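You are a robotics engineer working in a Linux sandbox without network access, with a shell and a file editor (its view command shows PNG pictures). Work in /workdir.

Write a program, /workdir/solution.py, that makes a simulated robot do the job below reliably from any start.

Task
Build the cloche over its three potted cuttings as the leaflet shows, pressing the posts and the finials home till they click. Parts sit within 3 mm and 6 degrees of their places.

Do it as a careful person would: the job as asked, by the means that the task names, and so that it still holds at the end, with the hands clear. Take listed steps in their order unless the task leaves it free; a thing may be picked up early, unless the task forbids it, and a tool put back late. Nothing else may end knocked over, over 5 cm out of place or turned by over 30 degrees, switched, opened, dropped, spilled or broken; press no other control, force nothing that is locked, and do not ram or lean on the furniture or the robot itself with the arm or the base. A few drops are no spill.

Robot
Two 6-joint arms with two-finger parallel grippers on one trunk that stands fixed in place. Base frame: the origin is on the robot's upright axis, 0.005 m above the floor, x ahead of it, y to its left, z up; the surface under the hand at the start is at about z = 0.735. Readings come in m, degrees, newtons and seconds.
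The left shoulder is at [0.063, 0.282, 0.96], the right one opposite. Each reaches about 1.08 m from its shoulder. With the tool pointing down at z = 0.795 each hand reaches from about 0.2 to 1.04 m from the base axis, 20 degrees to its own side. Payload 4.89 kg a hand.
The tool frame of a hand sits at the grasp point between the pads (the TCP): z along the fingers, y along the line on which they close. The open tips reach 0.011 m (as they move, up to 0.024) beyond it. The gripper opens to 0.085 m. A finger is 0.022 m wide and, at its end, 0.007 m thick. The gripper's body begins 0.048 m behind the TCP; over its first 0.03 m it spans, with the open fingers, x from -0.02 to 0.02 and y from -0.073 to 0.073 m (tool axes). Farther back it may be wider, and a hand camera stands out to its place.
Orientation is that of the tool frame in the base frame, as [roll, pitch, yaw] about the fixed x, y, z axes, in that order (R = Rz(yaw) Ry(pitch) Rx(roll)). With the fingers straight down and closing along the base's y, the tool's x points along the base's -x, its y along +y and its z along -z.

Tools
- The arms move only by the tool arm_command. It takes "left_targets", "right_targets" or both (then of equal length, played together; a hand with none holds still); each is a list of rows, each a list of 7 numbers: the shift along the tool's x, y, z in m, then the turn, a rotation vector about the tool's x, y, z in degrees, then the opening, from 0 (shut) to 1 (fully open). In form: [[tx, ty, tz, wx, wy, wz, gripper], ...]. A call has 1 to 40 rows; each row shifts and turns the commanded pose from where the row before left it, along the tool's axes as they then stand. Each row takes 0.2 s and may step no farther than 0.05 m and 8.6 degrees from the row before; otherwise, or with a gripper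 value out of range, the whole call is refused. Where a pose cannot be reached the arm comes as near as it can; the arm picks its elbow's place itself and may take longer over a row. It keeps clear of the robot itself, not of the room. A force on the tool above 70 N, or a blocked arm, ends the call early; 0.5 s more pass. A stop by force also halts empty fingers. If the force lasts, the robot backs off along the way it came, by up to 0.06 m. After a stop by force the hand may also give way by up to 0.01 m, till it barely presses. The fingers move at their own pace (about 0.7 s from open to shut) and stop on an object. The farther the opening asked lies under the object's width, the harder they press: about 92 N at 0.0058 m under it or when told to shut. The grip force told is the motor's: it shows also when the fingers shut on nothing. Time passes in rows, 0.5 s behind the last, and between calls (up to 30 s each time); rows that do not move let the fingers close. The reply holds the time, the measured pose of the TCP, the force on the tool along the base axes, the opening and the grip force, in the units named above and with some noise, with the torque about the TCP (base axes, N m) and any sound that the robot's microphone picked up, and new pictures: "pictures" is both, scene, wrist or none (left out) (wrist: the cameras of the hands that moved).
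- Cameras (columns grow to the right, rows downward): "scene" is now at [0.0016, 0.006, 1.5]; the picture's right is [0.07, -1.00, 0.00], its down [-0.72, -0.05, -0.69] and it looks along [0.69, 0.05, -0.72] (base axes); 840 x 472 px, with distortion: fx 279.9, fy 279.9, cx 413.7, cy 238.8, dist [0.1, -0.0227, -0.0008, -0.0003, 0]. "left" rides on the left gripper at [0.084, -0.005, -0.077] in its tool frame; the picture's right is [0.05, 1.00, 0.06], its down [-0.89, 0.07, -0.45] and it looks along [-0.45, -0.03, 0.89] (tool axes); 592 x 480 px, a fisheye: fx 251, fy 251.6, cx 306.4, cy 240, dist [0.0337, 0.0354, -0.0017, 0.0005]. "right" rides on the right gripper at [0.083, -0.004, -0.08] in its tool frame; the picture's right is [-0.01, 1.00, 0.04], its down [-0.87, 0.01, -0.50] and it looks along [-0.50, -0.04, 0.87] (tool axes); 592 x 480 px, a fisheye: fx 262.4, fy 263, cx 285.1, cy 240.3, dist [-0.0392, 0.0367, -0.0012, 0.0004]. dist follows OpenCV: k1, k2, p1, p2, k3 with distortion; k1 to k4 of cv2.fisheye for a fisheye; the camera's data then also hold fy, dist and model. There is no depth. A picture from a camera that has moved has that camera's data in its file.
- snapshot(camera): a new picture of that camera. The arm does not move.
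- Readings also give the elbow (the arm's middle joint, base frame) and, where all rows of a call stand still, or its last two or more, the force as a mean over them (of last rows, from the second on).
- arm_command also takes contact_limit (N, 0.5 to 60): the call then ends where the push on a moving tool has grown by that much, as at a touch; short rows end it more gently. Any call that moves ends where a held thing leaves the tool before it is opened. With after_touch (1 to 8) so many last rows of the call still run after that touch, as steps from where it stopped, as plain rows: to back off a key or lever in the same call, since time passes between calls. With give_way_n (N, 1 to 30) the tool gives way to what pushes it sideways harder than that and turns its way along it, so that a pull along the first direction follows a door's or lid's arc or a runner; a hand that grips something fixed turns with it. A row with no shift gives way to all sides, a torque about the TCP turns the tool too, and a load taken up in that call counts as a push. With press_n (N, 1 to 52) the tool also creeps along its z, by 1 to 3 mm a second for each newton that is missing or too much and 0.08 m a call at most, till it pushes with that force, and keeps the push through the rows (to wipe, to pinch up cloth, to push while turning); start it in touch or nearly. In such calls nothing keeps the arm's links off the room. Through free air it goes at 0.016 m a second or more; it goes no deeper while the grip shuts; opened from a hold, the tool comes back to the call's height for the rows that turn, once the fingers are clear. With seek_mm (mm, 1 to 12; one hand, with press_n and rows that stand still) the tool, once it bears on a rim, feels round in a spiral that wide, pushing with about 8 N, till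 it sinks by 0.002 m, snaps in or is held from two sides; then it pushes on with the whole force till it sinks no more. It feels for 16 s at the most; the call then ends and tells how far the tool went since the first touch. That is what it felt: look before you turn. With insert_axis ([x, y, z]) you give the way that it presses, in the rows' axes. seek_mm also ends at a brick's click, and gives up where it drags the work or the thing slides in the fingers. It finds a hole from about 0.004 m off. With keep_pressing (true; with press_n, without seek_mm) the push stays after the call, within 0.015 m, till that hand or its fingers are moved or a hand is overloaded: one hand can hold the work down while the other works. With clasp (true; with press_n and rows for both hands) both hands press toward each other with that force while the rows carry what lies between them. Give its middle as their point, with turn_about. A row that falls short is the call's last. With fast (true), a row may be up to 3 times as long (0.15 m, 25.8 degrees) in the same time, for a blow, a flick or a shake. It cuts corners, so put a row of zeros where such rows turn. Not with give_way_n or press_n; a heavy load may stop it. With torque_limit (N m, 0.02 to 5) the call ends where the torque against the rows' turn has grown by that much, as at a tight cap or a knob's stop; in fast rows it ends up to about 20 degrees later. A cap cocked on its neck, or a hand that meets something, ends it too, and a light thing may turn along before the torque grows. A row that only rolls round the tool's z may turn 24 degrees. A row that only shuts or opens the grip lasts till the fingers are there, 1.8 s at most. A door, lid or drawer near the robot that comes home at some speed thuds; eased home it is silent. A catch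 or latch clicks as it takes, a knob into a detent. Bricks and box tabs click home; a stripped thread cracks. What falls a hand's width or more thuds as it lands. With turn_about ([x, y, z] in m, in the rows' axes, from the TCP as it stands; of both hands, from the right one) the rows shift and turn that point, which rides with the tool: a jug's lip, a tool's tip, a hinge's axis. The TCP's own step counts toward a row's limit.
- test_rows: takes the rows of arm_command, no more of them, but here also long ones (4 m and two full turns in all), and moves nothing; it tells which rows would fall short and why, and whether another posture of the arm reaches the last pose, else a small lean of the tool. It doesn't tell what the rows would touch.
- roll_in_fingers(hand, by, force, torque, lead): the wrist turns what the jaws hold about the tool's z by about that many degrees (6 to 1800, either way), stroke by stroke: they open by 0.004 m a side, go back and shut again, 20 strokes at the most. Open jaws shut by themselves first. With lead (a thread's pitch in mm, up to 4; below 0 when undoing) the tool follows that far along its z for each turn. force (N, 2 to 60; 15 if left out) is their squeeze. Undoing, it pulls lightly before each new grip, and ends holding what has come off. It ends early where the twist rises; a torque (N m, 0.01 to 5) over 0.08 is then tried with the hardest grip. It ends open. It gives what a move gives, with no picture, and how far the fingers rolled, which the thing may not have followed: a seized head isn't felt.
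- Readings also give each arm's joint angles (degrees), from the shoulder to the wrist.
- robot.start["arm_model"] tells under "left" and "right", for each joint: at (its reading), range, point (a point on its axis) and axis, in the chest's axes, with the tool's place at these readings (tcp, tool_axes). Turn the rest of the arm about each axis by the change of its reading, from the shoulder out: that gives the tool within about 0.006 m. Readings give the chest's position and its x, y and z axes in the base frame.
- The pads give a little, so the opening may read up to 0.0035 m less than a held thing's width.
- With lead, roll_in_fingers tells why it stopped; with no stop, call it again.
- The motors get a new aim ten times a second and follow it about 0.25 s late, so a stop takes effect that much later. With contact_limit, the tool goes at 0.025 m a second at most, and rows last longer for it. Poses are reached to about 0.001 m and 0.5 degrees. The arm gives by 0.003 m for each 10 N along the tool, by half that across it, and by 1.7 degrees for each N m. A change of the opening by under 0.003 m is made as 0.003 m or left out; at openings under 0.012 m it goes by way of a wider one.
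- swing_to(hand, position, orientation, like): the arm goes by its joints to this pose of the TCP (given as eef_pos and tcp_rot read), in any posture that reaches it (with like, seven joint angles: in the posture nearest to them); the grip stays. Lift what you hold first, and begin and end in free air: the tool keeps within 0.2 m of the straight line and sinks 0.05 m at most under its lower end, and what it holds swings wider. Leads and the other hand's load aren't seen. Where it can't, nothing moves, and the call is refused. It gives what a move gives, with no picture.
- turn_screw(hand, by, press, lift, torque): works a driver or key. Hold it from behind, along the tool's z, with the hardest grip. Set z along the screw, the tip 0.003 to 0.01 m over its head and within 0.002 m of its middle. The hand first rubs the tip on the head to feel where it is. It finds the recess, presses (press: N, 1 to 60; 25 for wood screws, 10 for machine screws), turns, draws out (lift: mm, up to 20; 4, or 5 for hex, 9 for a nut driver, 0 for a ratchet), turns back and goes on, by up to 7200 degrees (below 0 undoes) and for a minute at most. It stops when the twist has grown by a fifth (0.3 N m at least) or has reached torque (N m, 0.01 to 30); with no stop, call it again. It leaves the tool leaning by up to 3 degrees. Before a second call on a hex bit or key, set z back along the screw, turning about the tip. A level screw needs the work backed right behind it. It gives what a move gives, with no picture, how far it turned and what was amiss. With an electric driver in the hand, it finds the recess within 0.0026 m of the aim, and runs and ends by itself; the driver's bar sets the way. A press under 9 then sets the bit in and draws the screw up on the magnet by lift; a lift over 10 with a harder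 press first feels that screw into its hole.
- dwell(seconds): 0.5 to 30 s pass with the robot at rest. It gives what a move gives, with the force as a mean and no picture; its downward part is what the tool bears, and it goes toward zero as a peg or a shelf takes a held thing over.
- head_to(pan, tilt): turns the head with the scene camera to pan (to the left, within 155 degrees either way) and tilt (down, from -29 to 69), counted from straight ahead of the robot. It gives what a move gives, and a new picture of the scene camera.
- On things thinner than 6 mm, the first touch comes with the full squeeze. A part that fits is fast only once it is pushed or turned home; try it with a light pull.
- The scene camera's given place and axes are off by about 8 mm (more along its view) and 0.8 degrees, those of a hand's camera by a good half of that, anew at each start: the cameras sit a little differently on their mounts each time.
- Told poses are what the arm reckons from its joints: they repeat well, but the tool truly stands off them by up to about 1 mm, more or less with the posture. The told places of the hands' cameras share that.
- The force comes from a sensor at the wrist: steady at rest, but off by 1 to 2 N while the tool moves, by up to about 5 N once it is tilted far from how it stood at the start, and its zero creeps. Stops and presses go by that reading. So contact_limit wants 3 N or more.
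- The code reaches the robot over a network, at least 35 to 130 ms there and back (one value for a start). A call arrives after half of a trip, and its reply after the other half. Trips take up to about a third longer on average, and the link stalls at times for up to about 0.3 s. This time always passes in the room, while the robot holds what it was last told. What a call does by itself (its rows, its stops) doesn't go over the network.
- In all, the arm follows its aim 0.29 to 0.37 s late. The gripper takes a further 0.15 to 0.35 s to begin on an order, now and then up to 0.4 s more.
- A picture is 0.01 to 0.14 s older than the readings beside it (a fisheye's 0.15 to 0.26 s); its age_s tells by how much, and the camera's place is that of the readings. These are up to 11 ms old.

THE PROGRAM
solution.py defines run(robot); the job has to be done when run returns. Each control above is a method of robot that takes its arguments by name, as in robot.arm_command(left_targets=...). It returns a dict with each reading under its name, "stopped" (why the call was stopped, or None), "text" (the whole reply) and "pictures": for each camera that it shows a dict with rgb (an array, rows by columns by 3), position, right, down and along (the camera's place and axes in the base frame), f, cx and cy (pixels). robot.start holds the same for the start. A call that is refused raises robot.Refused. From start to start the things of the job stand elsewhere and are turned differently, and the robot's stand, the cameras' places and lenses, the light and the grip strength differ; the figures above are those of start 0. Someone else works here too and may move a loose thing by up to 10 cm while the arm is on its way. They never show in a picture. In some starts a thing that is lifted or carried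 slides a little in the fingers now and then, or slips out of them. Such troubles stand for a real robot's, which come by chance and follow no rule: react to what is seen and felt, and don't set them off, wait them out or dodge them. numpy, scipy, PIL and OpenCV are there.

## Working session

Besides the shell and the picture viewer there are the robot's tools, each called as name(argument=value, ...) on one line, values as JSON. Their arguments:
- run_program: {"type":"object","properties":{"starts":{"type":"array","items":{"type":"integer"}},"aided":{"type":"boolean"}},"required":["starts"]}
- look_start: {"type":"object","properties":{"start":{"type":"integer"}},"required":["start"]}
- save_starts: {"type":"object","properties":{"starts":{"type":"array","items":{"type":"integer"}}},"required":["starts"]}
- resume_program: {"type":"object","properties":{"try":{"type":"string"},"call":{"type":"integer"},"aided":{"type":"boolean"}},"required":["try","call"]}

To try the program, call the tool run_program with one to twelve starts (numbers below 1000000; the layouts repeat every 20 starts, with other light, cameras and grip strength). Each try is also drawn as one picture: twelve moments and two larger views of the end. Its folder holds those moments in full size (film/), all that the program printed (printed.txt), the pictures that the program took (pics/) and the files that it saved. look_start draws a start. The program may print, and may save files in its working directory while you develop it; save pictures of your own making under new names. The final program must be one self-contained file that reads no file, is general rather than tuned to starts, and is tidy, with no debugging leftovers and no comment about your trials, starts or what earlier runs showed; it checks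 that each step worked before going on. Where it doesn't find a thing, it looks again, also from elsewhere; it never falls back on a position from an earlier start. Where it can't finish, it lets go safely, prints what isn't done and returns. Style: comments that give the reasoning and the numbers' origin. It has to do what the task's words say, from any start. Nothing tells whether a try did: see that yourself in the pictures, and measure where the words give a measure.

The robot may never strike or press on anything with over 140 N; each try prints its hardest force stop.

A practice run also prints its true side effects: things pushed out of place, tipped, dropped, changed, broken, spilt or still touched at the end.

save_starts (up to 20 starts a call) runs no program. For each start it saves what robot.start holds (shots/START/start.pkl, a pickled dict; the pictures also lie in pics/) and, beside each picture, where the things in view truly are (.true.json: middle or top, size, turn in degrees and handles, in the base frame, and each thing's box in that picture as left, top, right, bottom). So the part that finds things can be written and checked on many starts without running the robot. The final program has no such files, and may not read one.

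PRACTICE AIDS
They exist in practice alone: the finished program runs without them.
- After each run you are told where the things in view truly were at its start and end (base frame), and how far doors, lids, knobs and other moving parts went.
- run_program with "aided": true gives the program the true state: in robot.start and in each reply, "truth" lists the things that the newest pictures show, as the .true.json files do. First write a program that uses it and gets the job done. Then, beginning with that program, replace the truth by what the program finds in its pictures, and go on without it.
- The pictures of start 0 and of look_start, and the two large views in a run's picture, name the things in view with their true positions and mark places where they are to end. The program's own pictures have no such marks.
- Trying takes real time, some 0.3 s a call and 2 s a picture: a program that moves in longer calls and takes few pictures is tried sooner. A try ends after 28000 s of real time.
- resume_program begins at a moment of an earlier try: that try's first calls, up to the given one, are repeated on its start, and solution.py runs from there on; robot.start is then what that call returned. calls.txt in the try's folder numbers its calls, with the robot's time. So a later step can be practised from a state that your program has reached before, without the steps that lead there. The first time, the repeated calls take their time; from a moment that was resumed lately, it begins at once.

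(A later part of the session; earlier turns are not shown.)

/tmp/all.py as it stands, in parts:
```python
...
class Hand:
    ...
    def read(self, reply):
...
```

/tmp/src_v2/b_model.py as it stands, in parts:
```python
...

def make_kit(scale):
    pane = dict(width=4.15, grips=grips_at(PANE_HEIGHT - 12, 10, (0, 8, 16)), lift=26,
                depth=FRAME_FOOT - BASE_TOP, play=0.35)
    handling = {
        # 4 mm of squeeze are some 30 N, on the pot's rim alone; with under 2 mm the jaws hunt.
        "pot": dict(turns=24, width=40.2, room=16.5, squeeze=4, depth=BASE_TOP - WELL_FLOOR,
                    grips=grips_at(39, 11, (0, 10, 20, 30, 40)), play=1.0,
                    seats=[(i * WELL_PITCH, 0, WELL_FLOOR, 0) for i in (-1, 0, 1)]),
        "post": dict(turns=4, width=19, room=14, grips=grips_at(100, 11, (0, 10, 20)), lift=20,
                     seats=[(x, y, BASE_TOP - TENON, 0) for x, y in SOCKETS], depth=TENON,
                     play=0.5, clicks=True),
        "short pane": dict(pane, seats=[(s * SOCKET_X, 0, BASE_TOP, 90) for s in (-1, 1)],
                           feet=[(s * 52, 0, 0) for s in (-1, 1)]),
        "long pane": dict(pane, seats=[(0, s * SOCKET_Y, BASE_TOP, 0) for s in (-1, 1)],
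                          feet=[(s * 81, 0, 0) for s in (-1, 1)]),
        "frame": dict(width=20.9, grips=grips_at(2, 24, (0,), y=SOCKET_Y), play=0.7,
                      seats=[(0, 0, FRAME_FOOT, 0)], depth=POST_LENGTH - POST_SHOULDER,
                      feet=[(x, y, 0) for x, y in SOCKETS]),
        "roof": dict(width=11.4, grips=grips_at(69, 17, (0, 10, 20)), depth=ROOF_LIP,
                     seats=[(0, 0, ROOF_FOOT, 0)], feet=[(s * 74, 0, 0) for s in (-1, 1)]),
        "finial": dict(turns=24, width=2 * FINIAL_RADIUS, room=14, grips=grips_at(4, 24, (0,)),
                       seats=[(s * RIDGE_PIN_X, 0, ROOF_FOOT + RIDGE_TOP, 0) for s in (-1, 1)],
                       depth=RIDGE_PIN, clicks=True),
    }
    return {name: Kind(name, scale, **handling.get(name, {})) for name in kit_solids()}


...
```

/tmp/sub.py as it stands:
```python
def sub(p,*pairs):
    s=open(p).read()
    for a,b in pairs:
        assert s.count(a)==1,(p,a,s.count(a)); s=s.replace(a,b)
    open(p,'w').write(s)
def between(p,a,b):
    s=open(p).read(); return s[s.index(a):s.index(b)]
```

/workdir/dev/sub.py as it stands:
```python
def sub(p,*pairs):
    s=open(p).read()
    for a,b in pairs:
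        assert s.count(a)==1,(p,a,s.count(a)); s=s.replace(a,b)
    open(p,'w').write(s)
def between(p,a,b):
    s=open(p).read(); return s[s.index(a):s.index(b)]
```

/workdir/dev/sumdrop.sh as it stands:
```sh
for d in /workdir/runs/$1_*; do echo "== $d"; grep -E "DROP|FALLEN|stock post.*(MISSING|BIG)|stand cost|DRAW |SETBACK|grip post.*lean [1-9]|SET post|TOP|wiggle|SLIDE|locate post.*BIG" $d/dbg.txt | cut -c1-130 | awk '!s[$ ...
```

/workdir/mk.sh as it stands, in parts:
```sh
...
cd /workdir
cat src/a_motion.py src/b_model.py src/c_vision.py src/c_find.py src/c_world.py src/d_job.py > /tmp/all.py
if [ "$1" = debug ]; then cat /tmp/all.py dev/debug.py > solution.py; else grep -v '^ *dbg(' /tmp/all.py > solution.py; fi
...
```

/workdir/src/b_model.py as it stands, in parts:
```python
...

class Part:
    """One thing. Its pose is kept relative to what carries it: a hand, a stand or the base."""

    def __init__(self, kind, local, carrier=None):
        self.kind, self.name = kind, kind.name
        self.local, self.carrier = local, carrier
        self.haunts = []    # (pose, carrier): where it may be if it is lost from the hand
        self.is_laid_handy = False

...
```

run_program(starts=[40,22,32,27,51], aided=true)

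```text
start 40: the program ran to its end; ended at 0 s after 0 calls; force stops 0; side effects: none; picture: runs/026_start40/film.png
truly, at the start (base frame, m): cloche base middle [0.727, 0.09, 0.747], turned -74.0 degrees; potted coleus cutting middle [0.866, 0.036, 0.776], turned -39.0 degrees; potted coleus cutting middle [0.569, 0.085, 0.776], turned -111.0 degrees; potted coleus cutting middle [0.865, -0.049, 0.776], turned -126.0 degrees; short acrylic pane middle [0.693, 0.383, 0.793], turned 55.0 degrees; short acrylic pane middle [0.72, 0.364, 0.793], turned 55.0 degrees; long acrylic pane middle [0.748, 0.345, 0.793], turned 55.0 degrees; long acrylic pane middle [0.775, 0.326, 0.793], turned 55.0 degrees; cloche top frame middle [0.685, -0.192, 0.742], turned -68.0 degrees; cloche roof middle [0.952, -0.165, 0.773], turned -172.0 degrees; grooved post middle [0.602, 0.443, 0.806], turned 163.0 degrees; grooved post middle [0.596, 0.396, 0.806], turned 167.0 degrees; grooved post middle [0.589, 0.35, 0.806], turned -126.0 degrees; grooved post middle [0.582, 0.304, 0.806], turned 105.0 degrees; brass finial middle [0.557, -0.197, 0.742], turned -154.0 degrees; brass finial middle [0.777, -0.431, 0.742], turned -10.0 degrees
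truly, at the end (base frame, m): cloche base middle [0.727, 0.09, 0.747], turned -74.0 degrees; potted coleus cutting middle [0.866, 0.036, 0.776], turned -39.0 degrees; potted coleus cutting middle [0.569, 0.085, 0.776], turned -111.0 degrees; potted coleus cutting middle [0.865, -0.049, 0.776], turned -126.0 degrees; short acrylic pane middle [0.693, 0.383, 0.793], turned 55.0 degrees; short acrylic pane middle [0.72, 0.364, 0.793], turned 55.0 degrees; long acrylic pane middle [0.748, 0.345, 0.793], turned 55.0 degrees; long acrylic pane middle [0.775, 0.326, 0.793], turned 55.0 degrees; cloche top frame middle [0.685, -0.192, 0.742], turned -68.0 degrees; cloche roof middle [0.952, -0.165, 0.773], turned -172.0 degrees; grooved post middle [0.602, 0.443, 0.806], turned 163.0 degrees; grooved post middle [0.596, 0.396, 0.806], turned 167.0 degrees; grooved post middle [0.589, 0.35, 0.806], turned -126.0 degrees; grooved post middle [0.582, 0.304, 0.806], turned 105.0 degrees; brass finial middle [0.557, -0.197, 0.742], turned -154.0 degrees; brass finial middle [0.777, -0.431, 0.742], turned -10.0 degrees
Traceback (most recent call last):
  File "solution.py", line 1802, in run
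    try: _run(robot)
         ~~~~^^^^^^^
  File "solution.py", line 1745, in run
    builder = Builder(robot)
  File "solution.py", line 1167, in __init__
    self.world = World(robot, self.hands)
                 ~~~~~^^^^^^^^^^^^^^^^^^^
  File "solution.py", line 950, in __init__
    self.unpack(1.0)
    ~~~~~~~~~~~^^^^^
  File "solution.py", line 954, in unpack
    self.scale, self.kit = scale, make_kit(scale)
                                  ^^^^^^^^
NameError: name 'make_kit' is not defined

start 22: the program ran to its end; ended at 0 s after 0 calls; force stops 0; side effects: none; picture: runs/026_start22/film.png
truly, at the start (base frame, m): cloche base middle [0.69, 0.075, 0.746], turned -70.0 degrees; potted coleus cutting middle [0.527, 0.167, 0.777], turned 39.0 degrees; potted coleus cutting middle [0.815, 0.054, 0.777], turned -98.0 degrees; potted coleus cutting middle [0.517, 0.091, 0.777], turned -38.0 degrees; short acrylic pane middle [0.667, 0.284, 0.794], turned 109.0 degrees; short acrylic pane middle [0.7, 0.296, 0.794], turned 109.0 degrees; long acrylic pane middle [0.733, 0.307, 0.794], turned 109.0 degrees; long acrylic pane middle [0.766, 0.318, 0.794], turned 109.0 degrees; cloche top frame middle [0.643, -0.184, 0.74], turned -81.0 degrees; cloche roof middle [0.84, -0.139, 0.773], turned -95.0 degrees; grooved post middle [0.509, 0.387, 0.807], turned 41.0 degrees; grooved post middle [0.51, 0.339, 0.807], turned -1.0 degrees; grooved post middle [0.512, 0.29, 0.807], turned -85.0 degrees; grooved post middle [0.513, 0.242, 0.807], turned -47.0 degrees; brass finial middle [0.784, -0.329, 0.741], turned -61.0 degrees; brass finial middle [0.633, -0.393, 0.741], turned 85.0 degrees
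truly, at the end (base frame, m): cloche base middle [0.69, 0.075, 0.746], turned -70.0 degrees; potted coleus cutting middle [0.527, 0.167, 0.777], turned 39.0 degrees; potted coleus cutting middle [0.815, 0.054, 0.777], turned -98.0 degrees; potted coleus cutting middle [0.517, 0.091, 0.777], turned -38.0 degrees; short acrylic pane middle [0.667, 0.284, 0.794], turned 109.0 degrees; short acrylic pane middle [0.7, 0.296, 0.794], turned 109.0 degrees; long acrylic pane middle [0.733, 0.307, 0.794], turned 109.0 degrees; long acrylic pane middle [0.766, 0.318, 0.794], turned 109.0 degrees; cloche top frame middle [0.643, -0.184, 0.74], turned -81.0 degrees; cloche roof middle [0.84, -0.139, 0.773], turned -95.0 degrees; grooved post middle [0.509, 0.387, 0.807], turned 41.0 degrees; grooved post middle [0.51, 0.339, 0.807], turned -1.0 degrees; grooved post middle [0.512, 0.29, 0.807], turned -85.0 degrees; grooved post middle [0.513, 0.242, 0.807], turned -47.0 degrees; brass finial middle [0.784, -0.329, 0.741], turned -61.0 degrees; brass finial middle [0.633, -0.393, 0.741], turned 85.0 degrees
Traceback (most recent call last):
  File "solution.py", line 1802, in run
    try: _run(robot)
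         ~~~~^^^^^^^
  File "solution.py", line 1745, in run
    builder = Builder(robot)
  File "solution.py", line 1167, in __init__
    self.world = World(robot, self.hands)
                 ~~~~~^^^^^^^^^^^^^^^^^^^
  File "solution.py", line 950, in __init__
    self.unpack(1.0)
    ~~~~~~~~~~~^^^^^
  File "solution.py", line 954, in unpack
    self.scale, self.kit = scale, make_kit(scale)
                                  ^^^^^^^^
NameError: name 'make_kit' is not defined

start 32: the program ran to its end; ended at 0 s after 0 calls; force stops 0; side effects: none; picture: runs/026_start32/film.png
truly, at the start (base frame, m): cloche base middle [0.618, 0.07, 0.756], turned -107.0 degrees; potted coleus cutting middle [0.469, 0.191, 0.785], turned -83.0 degrees; potted coleus cutting middle [0.49, 0.083, 0.785], turned 95.0 degrees; potted coleus cutting middle [0.795, 0.049, 0.785], turned -117.0 degrees; short acrylic pane middle [0.627, 0.294, 0.802], turned 115.0 degrees; short acrylic pane middle [0.658, 0.308, 0.802], turned 115.0 degrees; long acrylic pane middle [0.688, 0.322, 0.802], turned 115.0 degrees; long acrylic pane middle [0.718, 0.335, 0.802], turned 115.0 degrees; cloche top frame middle [0.496, -0.141, 0.751], turned -95.0 degrees; cloche roof middle [0.689, -0.182, 0.782], turned 1.0 degrees; grooved post middle [0.595, 0.461, 0.815], turned 70.0 degrees; grooved post middle [0.563, 0.427, 0.815], turned -120.0 degrees; grooved post middle [0.531, 0.394, 0.815], turned -22.0 degrees; grooved post middle [0.499, 0.361, 0.815], turned 41.0 degrees; brass finial middle [0.713, -0.318, 0.752], turned 68.0 degrees; brass finial middle [0.615, -0.291, 0.752], turned -10.0 degrees
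truly, at the end (base frame, m): cloche base middle [0.618, 0.07, 0.756], turned -107.0 degrees; potted coleus cutting middle [0.469, 0.191, 0.785], turned -83.0 degrees; potted coleus cutting middle [0.49, 0.083, 0.785], turned 95.0 degrees; potted coleus cutting middle [0.795, 0.049, 0.785], turned -117.0 degrees; short acrylic pane middle [0.627, 0.294, 0.802], turned 115.0 degrees; short acrylic pane middle [0.658, 0.308, 0.802], turned 115.0 degrees; long acrylic pane middle [0.688, 0.322, 0.802], turned 115.0 degrees; long acrylic pane middle [0.718, 0.335, 0.802], turned 115.0 degrees; cloche top frame middle [0.496, -0.141, 0.751], turned -95.0 degrees; cloche roof middle [0.689, -0.182, 0.782], turned 1.0 degrees; grooved post middle [0.595, 0.461, 0.815], turned 70.0 degrees; grooved post middle [0.563, 0.427, 0.815], turned -120.0 degrees; grooved post middle [0.531, 0.394, 0.815], turned -22.0 degrees; grooved post middle [0.499, 0.361, 0.815], turned 41.0 degrees; brass finial middle [0.713, -0.318, 0.752], turned 68.0 degrees; brass finial middle [0.615, -0.291, 0.752], turned -10.0 degrees
Traceback (most recent call last):
  File "solution.py", line 1802, in run
    try: _run(robot)
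         ~~~~^^^^^^^
  File "solution.py", line 1745, in run
    builder = Builder(robot)
  File "solution.py", line 1167, in __init__
    self.world = World(robot, self.hands)
                 ~~~~~^^^^^^^^^^^^^^^^^^^
  File "solution.py", line 950, in __init__
    self.unpack(1.0)
    ~~~~~~~~~~~^^^^^
  File "solution.py", line 954, in unpack
    self.scale, self.kit = scale, make_kit(scale)
                                  ^^^^^^^^
NameError: name 'make_kit' is not defined

start 27: the program ran to its end; ended at 0 s after 0 calls; force stops 0; side effects: none; picture: runs/026_start27/film.png
truly, at the start (base frame, m): cloche base middle [0.661, -0.076, 0.747], turned -99.0 degrees; potted coleus cutting middle [0.798, 0.094, 0.778], turned 125.0 degrees; potted coleus cutting middle [0.487, -0.081, 0.778], turned 114.0 degrees; potted coleus cutting middle [0.622, 0.104, 0.778], turned 10.0 degrees; short acrylic pane middle [0.666, 0.199, 0.795], turned 71.0 degrees; short acrylic pane middle [0.699, 0.187, 0.795], turned 71.0 degrees; long acrylic pane middle [0.733, 0.176, 0.795], turned 71.0 degrees; long acrylic pane middle [0.766, 0.165, 0.795], turned 71.0 degrees; cloche top frame middle [0.56, -0.332, 0.742], turned -84.0 degrees; cloche roof middle [0.733, -0.341, 0.774], turned -87.0 degrees; grooved post middle [0.555, 0.169, 0.809], turned 172.0 degrees; grooved post middle [0.548, 0.121, 0.809], turned -53.0 degrees; grooved post middle [0.541, 0.072, 0.809], turned 93.0 degrees; grooved post middle [0.535, 0.024, 0.809], turned -86.0 degrees; brass finial middle [0.478, -0.518, 0.743], turned -128.0 degrees; brass finial middle [0.601, -0.49, 0.743], turned -3.0 degrees
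truly, at the end (base frame, m): cloche base middle [0.661, -0.076, 0.747], turned -99.0 degrees; potted coleus cutting middle [0.798, 0.094, 0.778], turned 125.0 degrees; potted coleus cutting middle [0.487, -0.081, 0.778], turned 114.0 degrees; potted coleus cutting middle [0.622, 0.104, 0.778], turned 10.0 degrees; short acrylic pane middle [0.666, 0.199, 0.795], turned 71.0 degrees; short acrylic pane middle [0.699, 0.187, 0.795], turned 71.0 degrees; long acrylic pane middle [0.733, 0.176, 0.795], turned 71.0 degrees; long acrylic pane middle [0.766, 0.165, 0.795], turned 71.0 degrees; cloche top frame middle [0.56, -0.332, 0.742], turned -84.0 degrees; cloche roof middle [0.733, -0.341, 0.774], turned -87.0 degrees; grooved post middle [0.555, 0.169, 0.809], turned 172.0 degrees; grooved post middle [0.548, 0.121, 0.809], turned -53.0 degrees; grooved post middle [0.541, 0.072, 0.809], turned 93.0 degrees; grooved post middle [0.535, 0.024, 0.809], turned -86.0 degrees; brass finial middle [0.478, -0.518, 0.743], turned -128.0 degrees; brass finial middle [0.601, -0.49, 0.743], turned -3.0 degrees
Traceback (most recent call last):
  File "solution.py", line 1802, in run
    try: _run(robot)
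         ~~~~^^^^^^^
  File "solution.py", line 1745, in run
    builder = Builder(robot)
  File "solution.py", line 1167, in __init__
    self.world = World(robot, self.hands)
                 ~~~~~^^^^^^^^^^^^^^^^^^^
  File "solution.py", line 950, in __init__
    self.unpack(1.0)
    ~~~~~~~~~~~^^^^^
  File "solution.py", line 954, in unpack
    self.scale, self.kit = scale, make_kit(scale)
                                  ^^^^^^^^
NameError: name 'make_kit' is not defined

start 51: the program ran to its end; ended at 0 s after 0 calls; force stops 0; side effects: none; picture: runs/026_start51/film.png
truly, at the start (base frame, m): cloche base middle [0.584, 0.264, 0.758], turned -83.0 degrees; potted coleus cutting middle [0.453, 0.273, 0.787], turned 153.0 degrees; potted coleus cutting middle [0.766, 0.118, 0.787], turned -9.0 degrees; potted coleus cutting middle [0.482, 0.207, 0.787], turned 28.0 degrees; short acrylic pane middle [0.796, -0.039, 0.803], turned 14.0 degrees; short acrylic pane middle [0.788, -0.006, 0.803], turned -166.0 degrees; long acrylic pane middle [0.785, 0.028, 0.803], turned -166.0 degrees; long acrylic pane middle [0.772, 0.059, 0.803], turned -166.0 degrees; cloche top frame middle [0.61, 0.016, 0.752], turned 87.0 degrees; cloche roof middle [0.662, 0.478, 0.783], turned -111.0 degrees; grooved post middle [0.435, 0.554, 0.816], turned -150.0 degrees; grooved post middle [0.446, 0.509, 0.816], turned -176.0 degrees; grooved post middle [0.458, 0.463, 0.816], turned 63.0 degrees; grooved post middle [0.469, 0.418, 0.816], turned -81.0 degrees; brass finial middle [0.679, -0.131, 0.753], turned 76.0 degrees; brass finial middle [0.63, -0.18, 0.753], turned 42.0 degrees
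truly, at the end (base frame, m): cloche base middle [0.584, 0.264, 0.758], turned -83.0 degrees; potted coleus cutting middle [0.453, 0.273, 0.787], turned 153.0 degrees; potted coleus cutting middle [0.766, 0.118, 0.787], turned -9.0 degrees; potted coleus cutting middle [0.482, 0.207, 0.787], turned 28.0 degrees; short acrylic pane middle [0.796, -0.039, 0.803], turned 14.0 degrees; short acrylic pane middle [0.788, -0.006, 0.803], turned -166.0 degrees; long acrylic pane middle [0.785, 0.028, 0.803], turned -166.0 degrees; long acrylic pane middle [0.772, 0.059, 0.803], turned -166.0 degrees; cloche top frame middle [0.61, 0.016, 0.752], turned 87.0 degrees; cloche roof middle [0.662, 0.478, 0.783], turned -111.0 degrees; grooved post middle [0.435, 0.554, 0.816], turned -150.0 degrees; grooved post middle [0.446, 0.509, 0.816], turned -176.0 degrees; grooved post middle [0.458, 0.463, 0.816], turned 63.0 degrees; grooved post middle [0.469, 0.418, 0.816], turned -81.0 degrees; brass finial middle [0.679, -0.131, 0.753], turned 76.0 degrees; brass finial middle [0.63, -0.18, 0.753], turned 42.0 degrees
Traceback (most recent call last):
  File "solution.py", line 1802, in run
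    try: _run(robot)
         ~~~~^^^^^^^
  File "solution.py", line 1745, in run
    builder = Builder(robot)
  File "solution.py", line 1167, in __init__
    self.world = World(robot, self.hands)
                 ~~~~~^^^^^^^^^^^^^^^^^^^
  File "solution.py", line 950, in __init__
    self.unpack(1.0)
    ~~~~~~~~~~~^^^^^
  File "solution.py", line 954, in unpack
    self.scale, self.kit = scale, make_kit(scale)
                                  ^^^^^^^^
NameError: name 'make_kit' is not defined
```

```bash
bash /workdir/dev/sumdrop.sh 026
```

```text
== /workdir/runs/026_start22
== /workdir/runs/026_start27
== /workdir/runs/026_start32
== /workdir/runs/026_start40
== /workdir/runs/026_start51
```

```bash
cd /workdir && python - <<'EOF'
exec(open('dev/sub.py').read())
sub('src/b_model.py',('class Part:',between('/tmp/src_v2/b_model.py','def make_kit(','class Part:')+'class Part:'))
EOF
./mk.sh debug; (cd src && git init -q . 2>/dev/null && git add -A && git -c user.name=a -c user.email=a@a commit -qm wip; echo git $?); python -m pyflakes /tmp/all.py 2>&1 | grep -v "'dbg'" | head; cd dev; export OMP_NUM_THREADS=1; time (python t_plan.py 'range(0,10)' > /tmp/a.txt 2>&1 & python t_plan.py 'range(10,20)' > /tmp/b.txt 2>&1; wait); cat /tmp/a.txt /tmp/b.txt | cut -c1-200; cd ..; cat dev/drop2.py >> solution.py
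```

```text
1831 solution.py
git 127
python3.13: No module named pyflakes
0 18 pL2 pR4 pL4 PL1 PL1 PL2 PL1 sL5 sL4 lL4 lL1 fR2 rR5 fR10 fR3 fR2 fR10 fL3 13s
1 18 pL2 pR2 pL4 fR1 PL1 PL2 PL1 PL1 sL5 sL2 lL3 lL1 fR2 rR1 fR10 fR3 fR10 fR3 10s
2 18 pL2 pL2 pR2 PL1 PL1 PL1 PL1 sL4 sL4 lL3 lL1 fR2 rR2 fR12 fR3 fR10 fR3 9s
3 18 pL2 pL2 pR2 PL2 PL1 PL4 PL4 sL4 sL4 lL3 lL4 fR2 rR3 fL12 fL3 fR12 fR3 10s
4 18 pL2 pR2 pR4 PL1 [ -9.  -4. -12.] PL1 PR3 PL3 sR6 sR7 lR3 lR2 fR2 rL4 fR10 fR3 fR11 fR3 10s
5 18 pL2 pL2 pL4 PL2 PL1 PL2 PL1 sL4 sL2 lL3 lL1 fL2 rR2 fR10 fR2 fR10 fL2 11s
6 18 pL2 pL2 pR2 PL1 PL1 PL2 PL1 sL4 sL4 lL4 lL1 fR2 rR1 fR12 fR3 fR10 fR3 9s
7 18 pL2 pL3 pL5 PR1 PL1 PL1 PL1 sL4 sL4 lL3 lL4 fR2 rR2 fR11 fR2 fR11 fR2 8s
8 18 pL2 pL2 pR2 fL4 PL1 PL1 PL2 PL1 sL4 sL4 lL3 lL2 fR2 rR1 fR10 fR3 fL11 fL3 9s
9 18 pR2 pR3 pR3 PL1 [-12.   0. -24.] PL2 PL2 PR1 sL4 sL6 lL4 lL4 fR2 rR1 fR10 fR3 fR10 fR3 18s
10 18 pL2 pR2 pL2 PL1 [-6.  2.  0.] PR2 PL2 PL3 sL4 sL5 lL3 lL3 fR2 rR1 fR10 fR2 fR10 fL3 10s
11 18 pL2 pL2 pL3 PL1 PL2 PL1 PL1 sR5 sL4 lL4 lL2 fL2 rL1 fR10 fR3 fR10 fL3 10s
12 18 pL2 pL2 pL5 PL1 PL2 PL1 PL1 sL4 sL5 lL4 lL1 fR2 rR1 fR12 fR3 fR12 fR3 11s
13 18 pL2 pL2 pL2 fL5 PL2 [-5.  0. 12.] PL1 PL2 PL1 sR4 sR5 lR3 lR3 fR2 rL1 fL11 fL3 fR2 fR10 fR3 13s
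14 18 pL2 pL2 pL8 fR1 PL1 [-6.  2.  0.] PL1 PL1 PL1 sL4 sL4 lL4 lL2 fR2 rR2 fR10 fR3 fR10 fL3 9s
15 18 pR2 pR3 pL8 PR1 [-11.  -4. -12.] PL1 PL3 PR5 sR4 sR5 lR3 lR3 fR2 rL3 fR12 fR3 fR10 fR3 9s
16 18 pL2 pL2 pR5 PL2 [-6. -2.  0.] PL1 PL1 PL2 sL4 sL5 lL6 lL9 fR2 rR3 fR11 fR3 fR10 fL5 8s
17 18 pL2 pL2 pL3 PL2 PL2 PL2 PL2 sL4 sL5 lL5 lL4 fR2 rR1 fR10 fR3 fR10 fR3 9s
18 18 pR2 pL2 pL2 PL1 [-8.  2.  0.] PL1 PL2 PL2 sL4 sL4 lL3 lL2 fR2 rR2 fR10 fR3 fR10 fL4 10s
19 18 pL2 pL4 pR8 PL2 [-8.  0. -0.] PL2 PL2 PL1 sR4 sR10 lR7 FAIL:long pane[0.963, 0.827] fL2 rL1 fR11 fR3 fL10 fL3 20s
real	1m49.828s
user	3m35.940s
sys	0m0.109s
```

run_program(starts=[40,22,32,27,51], aided=true)

```text
start 40: the program ran to its end; ended at 530 s after 262 calls; force stops 0; side effects: none; picture: runs/027_start40/film.png
truly, at the start (base frame, m): cloche base middle [0.727, 0.09, 0.747], turned -74.0 degrees; potted coleus cutting middle [0.866, 0.036, 0.776], turned -39.0 degrees; potted coleus cutting middle [0.569, 0.085, 0.776], turned -111.0 degrees; potted coleus cutting middle [0.865, -0.049, 0.776], turned -126.0 degrees; short acrylic pane middle [0.693, 0.383, 0.793], turned 55.0 degrees; short acrylic pane middle [0.72, 0.364, 0.793], turned 55.0 degrees; long acrylic pane middle [0.748, 0.345, 0.793], turned 55.0 degrees; long acrylic pane middle [0.775, 0.326, 0.793], turned 55.0 degrees; cloche top frame middle [0.685, -0.192, 0.742], turned -68.0 degrees; cloche roof middle [0.952, -0.165, 0.773], turned -172.0 degrees; grooved post middle [0.602, 0.443, 0.806], turned 163.0 degrees; grooved post middle [0.596, 0.396, 0.806], turned 167.0 degrees; grooved post middle [0.589, 0.35, 0.806], turned -126.0 degrees; grooved post middle [0.582, 0.304, 0.806],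 turned 105.0 degrees; brass finial middle [0.557, -0.197, 0.742], turned -154.0 degrees; brass finial middle [0.777, -0.431, 0.742], turned -10.0 degrees
truly, at the end (base frame, m): cloche base middle [0.727, 0.09, 0.747], turned -74.0 degrees; potted coleus cutting middle [0.713, 0.136, 0.784], turned -128.0 degrees; potted coleus cutting middle [0.74, 0.043, 0.784], turned -141.0 degrees; potted coleus cutting middle [0.727, 0.089, 0.784], turned -95.0 degrees; short acrylic pane middle [0.693, 0.383, 0.793], turned 55.0 degrees; short acrylic pane middle [0.72, 0.364, 0.793], turned 55.0 degrees; long acrylic pane middle [0.748, 0.345, 0.793], turned 55.0 degrees; long acrylic pane middle [0.775, 0.326, 0.793], turned 55.0 degrees; cloche top frame middle [0.685, -0.192, 0.742], turned -68.0 degrees; cloche roof middle [0.952, -0.165, 0.773], turned -172.0 degrees; grooved post middle [0.65, 0.155, 0.809], turned 106.0 degrees; grooved post middle [0.804, 0.024, 0.809], turned -164.0 degrees; grooved post middle [0.758, 0.186, 0.809], turned -164.0 degrees; grooved post middle [0.696, -0.006, 0.809], turned -164.0 degrees; brass finial middle [0.557, -0.197, 0.742], turned -154.0 degrees; brass finial middle [0.777, -0.431, 0.742], turned -10.0 degrees
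Setback: the post is not where it was.
Not built in: short pane, short pane, long pane, long pane, frame, roof, finial, finial.

start 22: the program ran to its end; ended at 441 s after 205 calls; force stops 0; side effects: cl post on the floor; picture: runs/027_start22/film.png
truly, at the start (base frame, m): cloche base middle [0.69, 0.075, 0.746], turned -70.0 degrees; potted coleus cutting middle [0.527, 0.167, 0.777], turned 39.0 degrees; potted coleus cutting middle [0.815, 0.054, 0.777], turned -98.0 degrees; potted coleus cutting middle [0.517, 0.091, 0.777], turned -38.0 degrees; short acrylic pane middle [0.667, 0.284, 0.794], turned 109.0 degrees; short acrylic pane middle [0.7, 0.296, 0.794], turned 109.0 degrees; long acrylic pane middle [0.733, 0.307, 0.794], turned 109.0 degrees; long acrylic pane middle [0.766, 0.318, 0.794], turned 109.0 degrees; cloche top frame middle [0.643, -0.184, 0.74], turned -81.0 degrees; cloche roof middle [0.84, -0.139, 0.773], turned -95.0 degrees; grooved post middle [0.509, 0.387, 0.807], turned 41.0 degrees; grooved post middle [0.51, 0.339, 0.807], turned -1.0 degrees; grooved post middle [0.512, 0.29, 0.807], turned -85.0 degrees; grooved post middle [0.513, 0.242, 0.807], turned -47.0 degrees; brass finial middle [0.784, -0.329, 0.741], turned -61.0 degrees; brass finial middle [0.633, -0.393, 0.741], turned 85.0 degrees
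truly, at the end (base frame, m): cloche base middle [0.691, 0.075, 0.746], turned -70.0 degrees; potted coleus cutting middle [0.674, 0.121, 0.784], turned -106.0 degrees; potted coleus cutting middle [0.691, 0.074, 0.784], turned 161.0 degrees; potted coleus cutting middle [0.708, 0.026, 0.784], turned 162.0 degrees; short acrylic pane middle [0.677, 0.287, 0.794], turned 109.0 degrees; short acrylic pane middle [0.711, 0.299, 0.794], turned 109.0 degrees; long acrylic pane middle [0.744, 0.31, 0.794], turned 109.0 degrees; long acrylic pane middle [0.777, 0.321, 0.794], turned 109.0 degrees; cloche top frame middle [0.643, -0.184, 0.74], turned -81.0 degrees; cloche roof middle [0.84, -0.139, 0.773], turned -95.0 degrees; grooved post middle [0.12, 0.732, 0.003], turned 118.0 degrees; grooved post middle [0.665, -0.027, 0.81], turned 110.0 degrees; grooved post middle [0.512, 0.29, 0.807], turned -86.0 degrees; grooved post middle [0.513, 0.242, 0.807], turned -47.0 degrees; brass finial middle [0.784, -0.329, 0.741], turned -61.0 degrees; brass finial middle [0.633, -0.393, 0.741], turned 85.0 degrees
Giving up: floor.
Not built in: post, post, post, short pane, short pane, long pane, long pane, frame, roof, finial, finial.

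start 32: the program ran to its end; ended at 581 s after 290 calls; force stops 0; side effects: none; picture: runs/027_start32/film.png
truly, at the start (base frame, m): cloche base middle [0.618, 0.07, 0.756], turned -107.0 degrees; potted coleus cutting middle [0.469, 0.191, 0.785], turned -83.0 degrees; potted coleus cutting middle [0.49, 0.083, 0.785], turned 95.0 degrees; potted coleus cutting middle [0.795, 0.049, 0.785], turned -117.0 degrees; short acrylic pane middle [0.627, 0.294, 0.802], turned 115.0 degrees; short acrylic pane middle [0.658, 0.308, 0.802], turned 115.0 degrees; long acrylic pane middle [0.688, 0.322, 0.802], turned 115.0 degrees; long acrylic pane middle [0.718, 0.335, 0.802], turned 115.0 degrees; cloche top frame middle [0.496, -0.141, 0.751], turned -95.0 degrees; cloche roof middle [0.689, -0.182, 0.782], turned 1.0 degrees; grooved post middle [0.595, 0.461, 0.815], turned 70.0 degrees; grooved post middle [0.563, 0.427, 0.815], turned -120.0 degrees; grooved post middle [0.531, 0.394, 0.815], turned -22.0 degrees; grooved post middle [0.499, 0.361, 0.815], turned 41.0 degrees; brass finial middle [0.713, -0.318, 0.752], turned 68.0 degrees; brass finial middle [0.615, -0.291, 0.752], turned -10.0 degrees
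truly, at the end (base frame, m): cloche base middle [0.619, 0.069, 0.756], turned -108.0 degrees; potted coleus cutting middle [0.62, 0.069, 0.793], turned -25.0 degrees; potted coleus cutting middle [0.606, 0.023, 0.793], turned 168.0 degrees; potted coleus cutting middle [0.634, 0.114, 0.793], turned -90.0 degrees; short acrylic pane middle [0.627, 0.294, 0.802], turned 115.0 degrees; short acrylic pane middle [0.658, 0.308, 0.802], turned 115.0 degrees; long acrylic pane middle [0.688, 0.322, 0.802], turned 115.0 degrees; long acrylic pane middle [0.718, 0.335, 0.802], turned 115.0 degrees; cloche top frame middle [0.496, -0.141, 0.751], turned -95.0 degrees; cloche roof middle [0.689, -0.182, 0.782], turned 1.0 degrees; grooved post middle [0.647, -0.027, 0.817], turned -18.0 degrees; grooved post middle [0.697, 0.132, 0.817], turned -108.0 degrees; grooved post middle [0.542, 0.006, 0.817], turned -108.0 degrees; grooved post middle [0.592, 0.165, 0.817], turned -17.0 degrees; brass finial middle [0.713, -0.318, 0.752], turned 68.0 degrees; brass finial middle [0.615, -0.291, 0.752], turned -10.0 degrees
Not built in: short pane, short pane, long pane, long pane, frame, roof, finial, finial.

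start 27: the program ran to its end; ended at 694 s after 314 calls; force stops 0; side effects: none; picture: runs/027_start27/film.png
truly, at the start (base frame, m): cloche base middle [0.661, -0.076, 0.747], turned -99.0 degrees; potted coleus cutting middle [0.798, 0.094, 0.778], turned 125.0 degrees; potted coleus cutting middle [0.487, -0.081, 0.778], turned 114.0 degrees; potted coleus cutting middle [0.622, 0.104, 0.778], turned 10.0 degrees; short acrylic pane middle [0.666, 0.199, 0.795], turned 71.0 degrees; short acrylic pane middle [0.699, 0.187, 0.795], turned 71.0 degrees; long acrylic pane middle [0.733, 0.176, 0.795], turned 71.0 degrees; long acrylic pane middle [0.766, 0.165, 0.795], turned 71.0 degrees; cloche top frame middle [0.56, -0.332, 0.742], turned -84.0 degrees; cloche roof middle [0.733, -0.341, 0.774], turned -87.0 degrees; grooved post middle [0.555, 0.169, 0.809], turned 172.0 degrees; grooved post middle [0.548, 0.121, 0.809], turned -53.0 degrees; grooved post middle [0.541, 0.072, 0.809], turned 93.0 degrees; grooved post middle [0.535, 0.024, 0.809], turned -86.0 degrees; brass finial middle [0.478, -0.518, 0.743], turned -128.0 degrees; brass finial middle [0.601, -0.49, 0.743], turned -3.0 degrees
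truly, at the end (base frame, m): cloche base middle [0.661, -0.076, 0.747], turned -99.0 degrees; potted coleus cutting middle [0.668, -0.026, 0.786], turned 39.0 degrees; potted coleus cutting middle [0.652, -0.126, 0.786], turned 60.0 degrees; potted coleus cutting middle [0.66, -0.076, 0.786], turned 91.0 degrees; short acrylic pane middle [0.666, 0.199, 0.795], turned 71.0 degrees; short acrylic pane middle [0.699, 0.187, 0.795], turned 71.0 degrees; long acrylic pane middle [0.733, 0.176, 0.795], turned 71.0 degrees; long acrylic pane middle [0.766, 0.165, 0.795], turned 71.0 degrees; cloche top frame middle [0.56, -0.332, 0.742], turned -84.0 degrees; cloche roof middle [0.733, -0.341, 0.774], turned -87.0 degrees; grooved post middle [0.589, -0.153, 0.812], turned 171.0 degrees; grooved post middle [0.704, -0.172, 0.812], turned -10.0 degrees; grooved post middle [0.733, 0.001, 0.812], turned 171.0 degrees; grooved post middle [0.617, 0.02, 0.812], turned -99.0 degrees; brass finial middle [0.478, -0.518, 0.743], turned -128.0 degrees; brass finial middle [0.601, -0.49, 0.743], turned -3.0 degrees
Not built in: short pane, short pane, long pane, long pane, frame, roof, finial, finial.

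start 51: the program ran to its end; ended at 849 s after 399 calls; force stops 0; side effects: none; picture: runs/027_start51/film.png
truly, at the start (base frame, m): cloche base middle [0.584, 0.264, 0.758], turned -83.0 degrees; potted coleus cutting middle [0.453, 0.273, 0.787], turned 153.0 degrees; potted coleus cutting middle [0.766, 0.118, 0.787], turned -9.0 degrees; potted coleus cutting middle [0.482, 0.207, 0.787], turned 28.0 degrees; short acrylic pane middle [0.796, -0.039, 0.803], turned 14.0 degrees; short acrylic pane middle [0.788, -0.006, 0.803], turned -166.0 degrees; long acrylic pane middle [0.785, 0.028, 0.803], turned -166.0 degrees; long acrylic pane middle [0.772, 0.059, 0.803], turned -166.0 degrees; cloche top frame middle [0.61, 0.016, 0.752], turned 87.0 degrees; cloche roof middle [0.662, 0.478, 0.783], turned -111.0 degrees; grooved post middle [0.435, 0.554, 0.816], turned -150.0 degrees; grooved post middle [0.446, 0.509, 0.816], turned -176.0 degrees; grooved post middle [0.458, 0.463, 0.816], turned 63.0 degrees; grooved post middle [0.469, 0.418, 0.816], turned -81.0 degrees; brass finial middle [0.679, -0.131, 0.753], turned 76.0 degrees; brass finial middle [0.63, -0.18, 0.753], turned 42.0 degrees
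truly, at the end (base frame, m): cloche base middle [0.586, 0.264, 0.758], turned -84.0 degrees; potted coleus cutting middle [0.591, 0.217, 0.794], turned -112.0 degrees; potted coleus cutting middle [0.58, 0.313, 0.794], turned 132.0 degrees; potted coleus cutting middle [0.586, 0.264, 0.794], turned -56.0 degrees; short acrylic pane middle [0.796, -0.039, 0.803], turned 14.0 degrees; short acrylic pane middle [0.788, -0.006, 0.803], turned -166.0 degrees; long acrylic pane middle [0.785, 0.028, 0.803], turned -166.0 degrees; long acrylic pane middle [0.772, 0.059, 0.803], turned -166.0 degrees; cloche top frame middle [0.61, 0.016, 0.752], turned 87.0 degrees; cloche roof middle [0.664, 0.483, 0.783], turned -112.0 degrees; grooved post middle [0.521, 0.342, 0.819], turned 96.0 degrees; grooved post middle [0.632, 0.354, 0.819], turned 96.0 degrees; grooved post middle [0.65, 0.187, 0.819], turned 5.0 degrees; grooved post middle [0.539, 0.175, 0.819], turned -83.0 degrees; brass finial middle [0.679, -0.131, 0.753], turned 76.0 degrees; brass finial middle [0.63, -0.18, 0.753], turned 42.0 degrees
Setback: the post is not where it was.
Not built in: short pane, short pane, long pane, long pane, frame, roof, finial, finial.
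```

```bash
cp -r /workdir/src /tmp/src_v3; bash /workdir/dev/sumdrop.sh 027
```

```text
== /workdir/runs/027_start22
 110 DROP
 127 FALLEN short acrylic pane [0.677, 0.287, 0.794] h 61 tilt 2 yaw 109.0
 127 FALLEN short acrylic pane [0.711, 0.299, 0.794] h 61 tilt 5 yaw 109.0
 127 FALLEN long acrylic pane [0.744, 0.31, 0.794] h 61 tilt 5 yaw 109.0
 127 FALLEN long acrylic pane [0.777, 0.321, 0.794] h 61 tilt 5 yaw 109.0
 127 FALLEN grooved post [0.607, 0.286, 0.758] h 25 tilt 74 yaw 19.0
 127 stand cost post inf
 137 grip post right 19.6 29.0 [-0.   0.5 -0. ] [ 0.   0.  -0.1] posture 0.75 9 -128 lean 17
 147 stand cost post 10.68
 157 grip post right 19.2 28.9 [ 0.   0.2 -0. ] [-0.1 -0.  -0.1] posture 0.37 -6 -6 lean 45
 175 SET post True 0.82 err [-0.6  0.3  0.5] yaw 0.2 tilt 0
 185 DROP
 202 FALLEN grooved post [0.12, 0.732, 0.003] h -730 tilt 90 yaw 118.0
== /workdir/runs/027_start27
 110 DROP
 128 FALLEN grooved post [0.525, 0.288, 0.745] h 11 tilt 90 yaw -127.0
 128 stand cost post 9.71
 139 grip post left 19.4 97.1 [-0.  -0.6 -0. ] [-0.4 -0.  -0.6] posture 0.43 24 -52 lean 30
 160 SET post True 0.45 err [-1.3 -0.2  1.6] yaw 0.0 tilt 0
 169 DROP
 186 FALLEN grooved post [0.667, 0.051, 0.745] h 11 tilt 90 yaw 82.0
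 214 SET post True 0.72 err [-1.2  0.2  1.6] yaw 0.4 tilt 0
 245 SET post True 0.68 err [0.  0.2 1.6] yaw -0.8 tilt 0
 245 stand cost post inf
 248 DRAW [-10.   17.3   0. ] [-0.2  0.4  4.3] [ 0.3 -0.3  0.5] 0.0
 251 locate post True 0.75 moved [135.6 -17.6] err [-4.1  0.4  1.4] yaw -0.6 tilt 90 BIG
 268 grip post left 19.4 97.0 [-0.   0.5 -0. ] [-0.   0.  -0.1] posture 0.61 -0 -12 lean 1
 278 stand cost post 11.9
 289 grip post right 19.4 96.9 [ 0.   0.6 -0. ] [ 0.  -0.   0.1] posture 0.29 -26 -56 lean 30
 311 SET post True 0.74 err [-0.3  0.4  1.6] yaw 0.2 tilt 0
== /workdir/runs/027_start32
 112 DROP
 129 FALLEN grooved post [0.566, 0.283, 0.754] h 10 tilt 90 yaw -77.0
 129 stand cost post inf
 140 grip post left 18.5 43.9 [-0.   0.5 -0. ] [ 0.1  0.  -0.2] posture 0.36 14 70 lean 15
 150 stand cost post 9.24
 160 grip post left 18.5 43.8 [ 0.   1.1 -0. ] [0.2 0.  0.4] posture 0.43 23 -50 lean 29
 175   wiggle 0.8 10.4 [-1.8  0.9 -0.5] -0.1
 183 SET post True 0.6 err [ 1.  -0.3  1. ] yaw 0.4 tilt 0
 192 DROP
 235 SET post True 0.71 err [-0.2 -0.8  1. ] yaw -0.6 tilt 0
 255 SET post True 0.63 err [-0.5 -0.5  1. ] yaw -0.5 tilt 0
 279   wiggle 0.8 2.71 [-2.1  0.2  5.2] 0.02
 287 SET post True 0.53 err [-0.8  0.1  1. ] yaw -0.5 tilt 0
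== /workdir/runs/027_start40
 113 DROP
 130 stock post [595.1 394.8 752.5] 0.51 err [ 4.1 -6.2  3.5] yaw 6.4 tilt 0 BIG
 157 SET post True 0.81 err [-0.3 -1.5  0. ] yaw 0.2 tilt 0
 181 SET post True 0.8 err [-0.1 -1.2  0. ] yaw 0.1 tilt 0
 207 SET post True 0.79 err [ 0.6 -1.2  0. ] yaw 0.1 tilt 0
 213 locate post False 0.26 moved [0. 0.] err [ 4.1 -6.2  3.5] yaw 6.4 tilt 0 BIG
 213 SETBACK the post is not where it was
 259 SET post True 0.66 err [ 0.4 -1.6  0. ] yaw 0.2 tilt 0
== /workdir/runs/027_start51
 110 DROP
 127 FALLEN grooved post [0.586, 0.403, 0.755] h 10 tilt 90 yaw -116.0
 127 stand cost post inf
 148   wiggle 0.8 10.24 [-2.2 -0.9  4.8] 0.15
 152   wiggle 1.3 10.33 [-1.  -1.2  3.4] 0.02
 157 stand cost post 12.18
 167 grip post left 18.9 53.0 [ 0.   0.3 -0. ] [ 0.1 -0.   0.2] posture 0.69 25 -52 lean 30
 186 SET post True 0.62 err [-0.2  0.3  0.8] yaw 0.9 tilt 0
 195 DROP
 212 FALLEN grooved post [0.509, 0.419, 0.755] h 10 tilt 90 yaw 18.0
 212 FALLEN grooved post [0.449, 0.468, 0.817] h 72 tilt 10 yaw 63.0
 212 stock post [449.7 477.9 744.3] 0.6 err [ 5.8 -9.7  7.7] yaw 1.7 tilt 10 BIG
 233 stand cost post 12.29
 243 grip post left 19.2 52.7 [-0.  -0.4 -0. ] [-0.5 -0.  -0.9] posture 0.53 9 -22 lean 30
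 256   wiggle 0.8 15.7 [-1.7  0.9  6.6] -0.06
 260   wiggle 1.3 15.8 [-2.4 -0.6  7. ] 0.01
 264   wiggle 1.8 15.83 [-2.2 -0.7  7.3] -0.11
 268   wiggle 2.4 14.2 [-3.5  0.   4.9] -0.01
 273   wiggle 3.0 14.6 [-4.5  0.1  4.2] 0.02
 289   wiggle 0.8 13.77 [-3.8 -1.2  2.3] 0.15
 293   wiggle 1.3 11.43 [-3.1  0.1  1.4] 0.12
 297   wiggle 1.8 11.54 [-3.   0.1  1.4] 0.15
 301   wiggle 2.4 11.3 [-3.6 -0.4  1.5] 0.2
 306   wiggle 3.0 11.11 [-3.4 -0.  -0.1] 0.15
 317 SET post True 0.57 err [0.3 0.1 0.8] yaw 0.9 tilt 0
 326 SLIDE post 0.54 [ -0.    0.  -21.1] err [-0.5  0.2  0.5] yaw 0.6 tilt 1
 342 SET post True 0.75 err [ 0.2 -0.1  0.8] yaw 0.0 tilt 0
 348 locate post False 0.26 moved [0. 0.] err [ 5.8 -9.7  7.7] yaw 1.7 tilt 10 BIG
 348 SETBACK the post is not where it was
 367 stock post [453.1 472.9 742.9] 0.6 err [ 4.3 -7.2  9.1] yaw 3.2 tilt 10 BIG
 378 grip post left 18.9 52.1 [-0.  -0.4 -0. ] [ 0.  -0.4  0. ] posture 0.30 9 -30 lean 10
 396 SET post True 0.62 err [0.4 0.  0.8] yaw -1.0 tilt 0
```

```bash
cd /workdir && awk '$1>=243 && $1<=317' runs/027_start51/dbg.txt | cut -c1-140; awk '$1>=127 && $1<=157' runs/027_start51/dbg.txt | grep -v stock | cut -c1-140
```

```text
 243 grip post left 19.2 52.7 [-0.  -0.4 -0. ] [-0.5 -0.  -0.9] posture 0.53 9 -22 lean 30
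 246 held post 0.48 [0. 0. 0.] err [ 1.9  0.2 -0.5] yaw -0.1 tilt 2
 246 locate base True 0.56 moved [-1.8  0.3] err [ 2.7 -0.8  0.1] yaw 1.3 tilt 0
 253 touch post 15.8
 254 held post 0.5 [0. 0. 0.] err [ 1.6 -0.2 -1. ] yaw -0.1 tilt 2
 255   bear 15.77 [-0.1  0.6  5. ] -0.05
 256   wiggle 0.8 15.7 [-1.7  0.9  6.6] -0.06
 258 touch post 15.8
 259   bear 15.77 [-0.4  0.1  5.5] -0.01
 260   wiggle 1.3 15.8 [-2.4 -0.6  7. ] 0.01
 262 touch post 15.73
 263   bear 15.7 [-0.8  0.5  5. ] -0.08
 264   wiggle 1.8 15.83 [-2.2 -0.7  7.3] -0.11
 266 touch post 15.76
 267   bear 15.73 [-0.9  0.8  5. ] -0.08
 268   wiggle 2.4 14.2 [-3.5  0.   4.9] -0.01
 270 touch post 14.96
 271 held post 0.45 [0. 0. 0.] err [ 1.6 -0.6 -0.2] yaw 0.1 tilt 2
 272   bear 14.36 [-1.  -0.1  2. ] -0.04
 273   wiggle 3.0 14.6 [-4.5  0.1  4.2] 0.02
 275 touch post 13.6
 276   bear 11.83 [-0.   0.4  0.2] -0.02
 279 held post 0.57 [ 0. -0.  0.] err [ 1.2 -0.3 -0.2] yaw 0.3 tilt 2
 279 locate base True 0.49 moved [1.3 0.1] err [ 2.4 -0.9  0.1] yaw 1.0 tilt 0
 286 touch post 14.77
 287 held post 0.54 [0. 0. 0.] err [ 1.6  0.  -1. ] yaw 0.1 tilt 1
 288   bear 14.27 [-0.9 -0.3  2.3] 0.11
 289   wiggle 0.8 13.77 [-3.8 -1.2  2.3] 0.15
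 291 touch post 13.93
 292   bear 11.53 [-1.9 -0.8  2. ] 0.16
 293   wiggle 1.3 11.43 [-3.1  0.1  1.4] 0.12
 295 touch post 13.26
 296   bear 11.4 [0.4 0.3 1.2] 0.15
 297   wiggle 1.8 11.54 [-3.   0.1  1.4] 0.15
 299 touch post 13.47
 300   bear 11.46 [-0.  -0.5  0.7] 0.14
 301   wiggle 2.4 11.3 [-3.6 -0.4  1.5] 0.2
 303 touch post 13.3
 304 held post 0.44 [0. 0. 0.] err [ 0.9 -0.3 -0.5] yaw -0.1 tilt 2
 305   bear 11.3 [-0.2 -0.3  0.4] 0.16
 306   wiggle 3.0 11.11 [-3.4 -0.  -0.1] 0.15
 310 touch post 2.27
 310   push [ 0.3 -0.6  2.2] [0. 0. 0.] []
 311   push [-0.3 -0.6  8.1] [-0.4 -0.1 -0.3] []
 312   push [-2.4 -1.  18.5] [-0.8 -0.2 -0.6] []
 313 EVENT snap None
 313   push [ 3.1  1.5 24.8] [ 0.5  0.6 -1.5] ['snap']
 317 locate base True 0.57 moved [1.6 0.3] err [ 1.8 -1.2  0.1] yaw 0.9 tilt 0
 317 SET post True 0.57 err [0.3 0.1 0.8] yaw 0.9 tilt 0
 127 FALLEN grooved post [0.586, 0.403, 0.755] h 10 tilt 90 yaw -116.0
 127 stand cost post inf
 134 locate post True 0.71 moved [ 0.1 -1. ] err [ 0.1  0.2 -0.1] yaw 0.0 tilt 90
 138 grip post left 18.9 53.0 [ 0.  -0.2 -0. ] [0.  0.  0.1] posture 0.40 0 -138 lean 0
 145 touch post 10.58
 146 held post 0.26 [ 0. -0.  0.] err [-0.  -0.7 -5.4] yaw -0.4 tilt 96 BIG
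 147   bear 10.58 [ 1.3 -0.   4. ] -0.08
 148   wiggle 0.8 10.24 [-2.2 -0.9  4.8] 0.15
 150 touch post 10.81
 151   bear 10.38 [-0.7 -0.6  3.2] 0.06
 152   wiggle 1.3 10.33 [-1.  -1.2  3.4] 0.02
 154 touch post 10.57
 157 stand cost post 12.18
```

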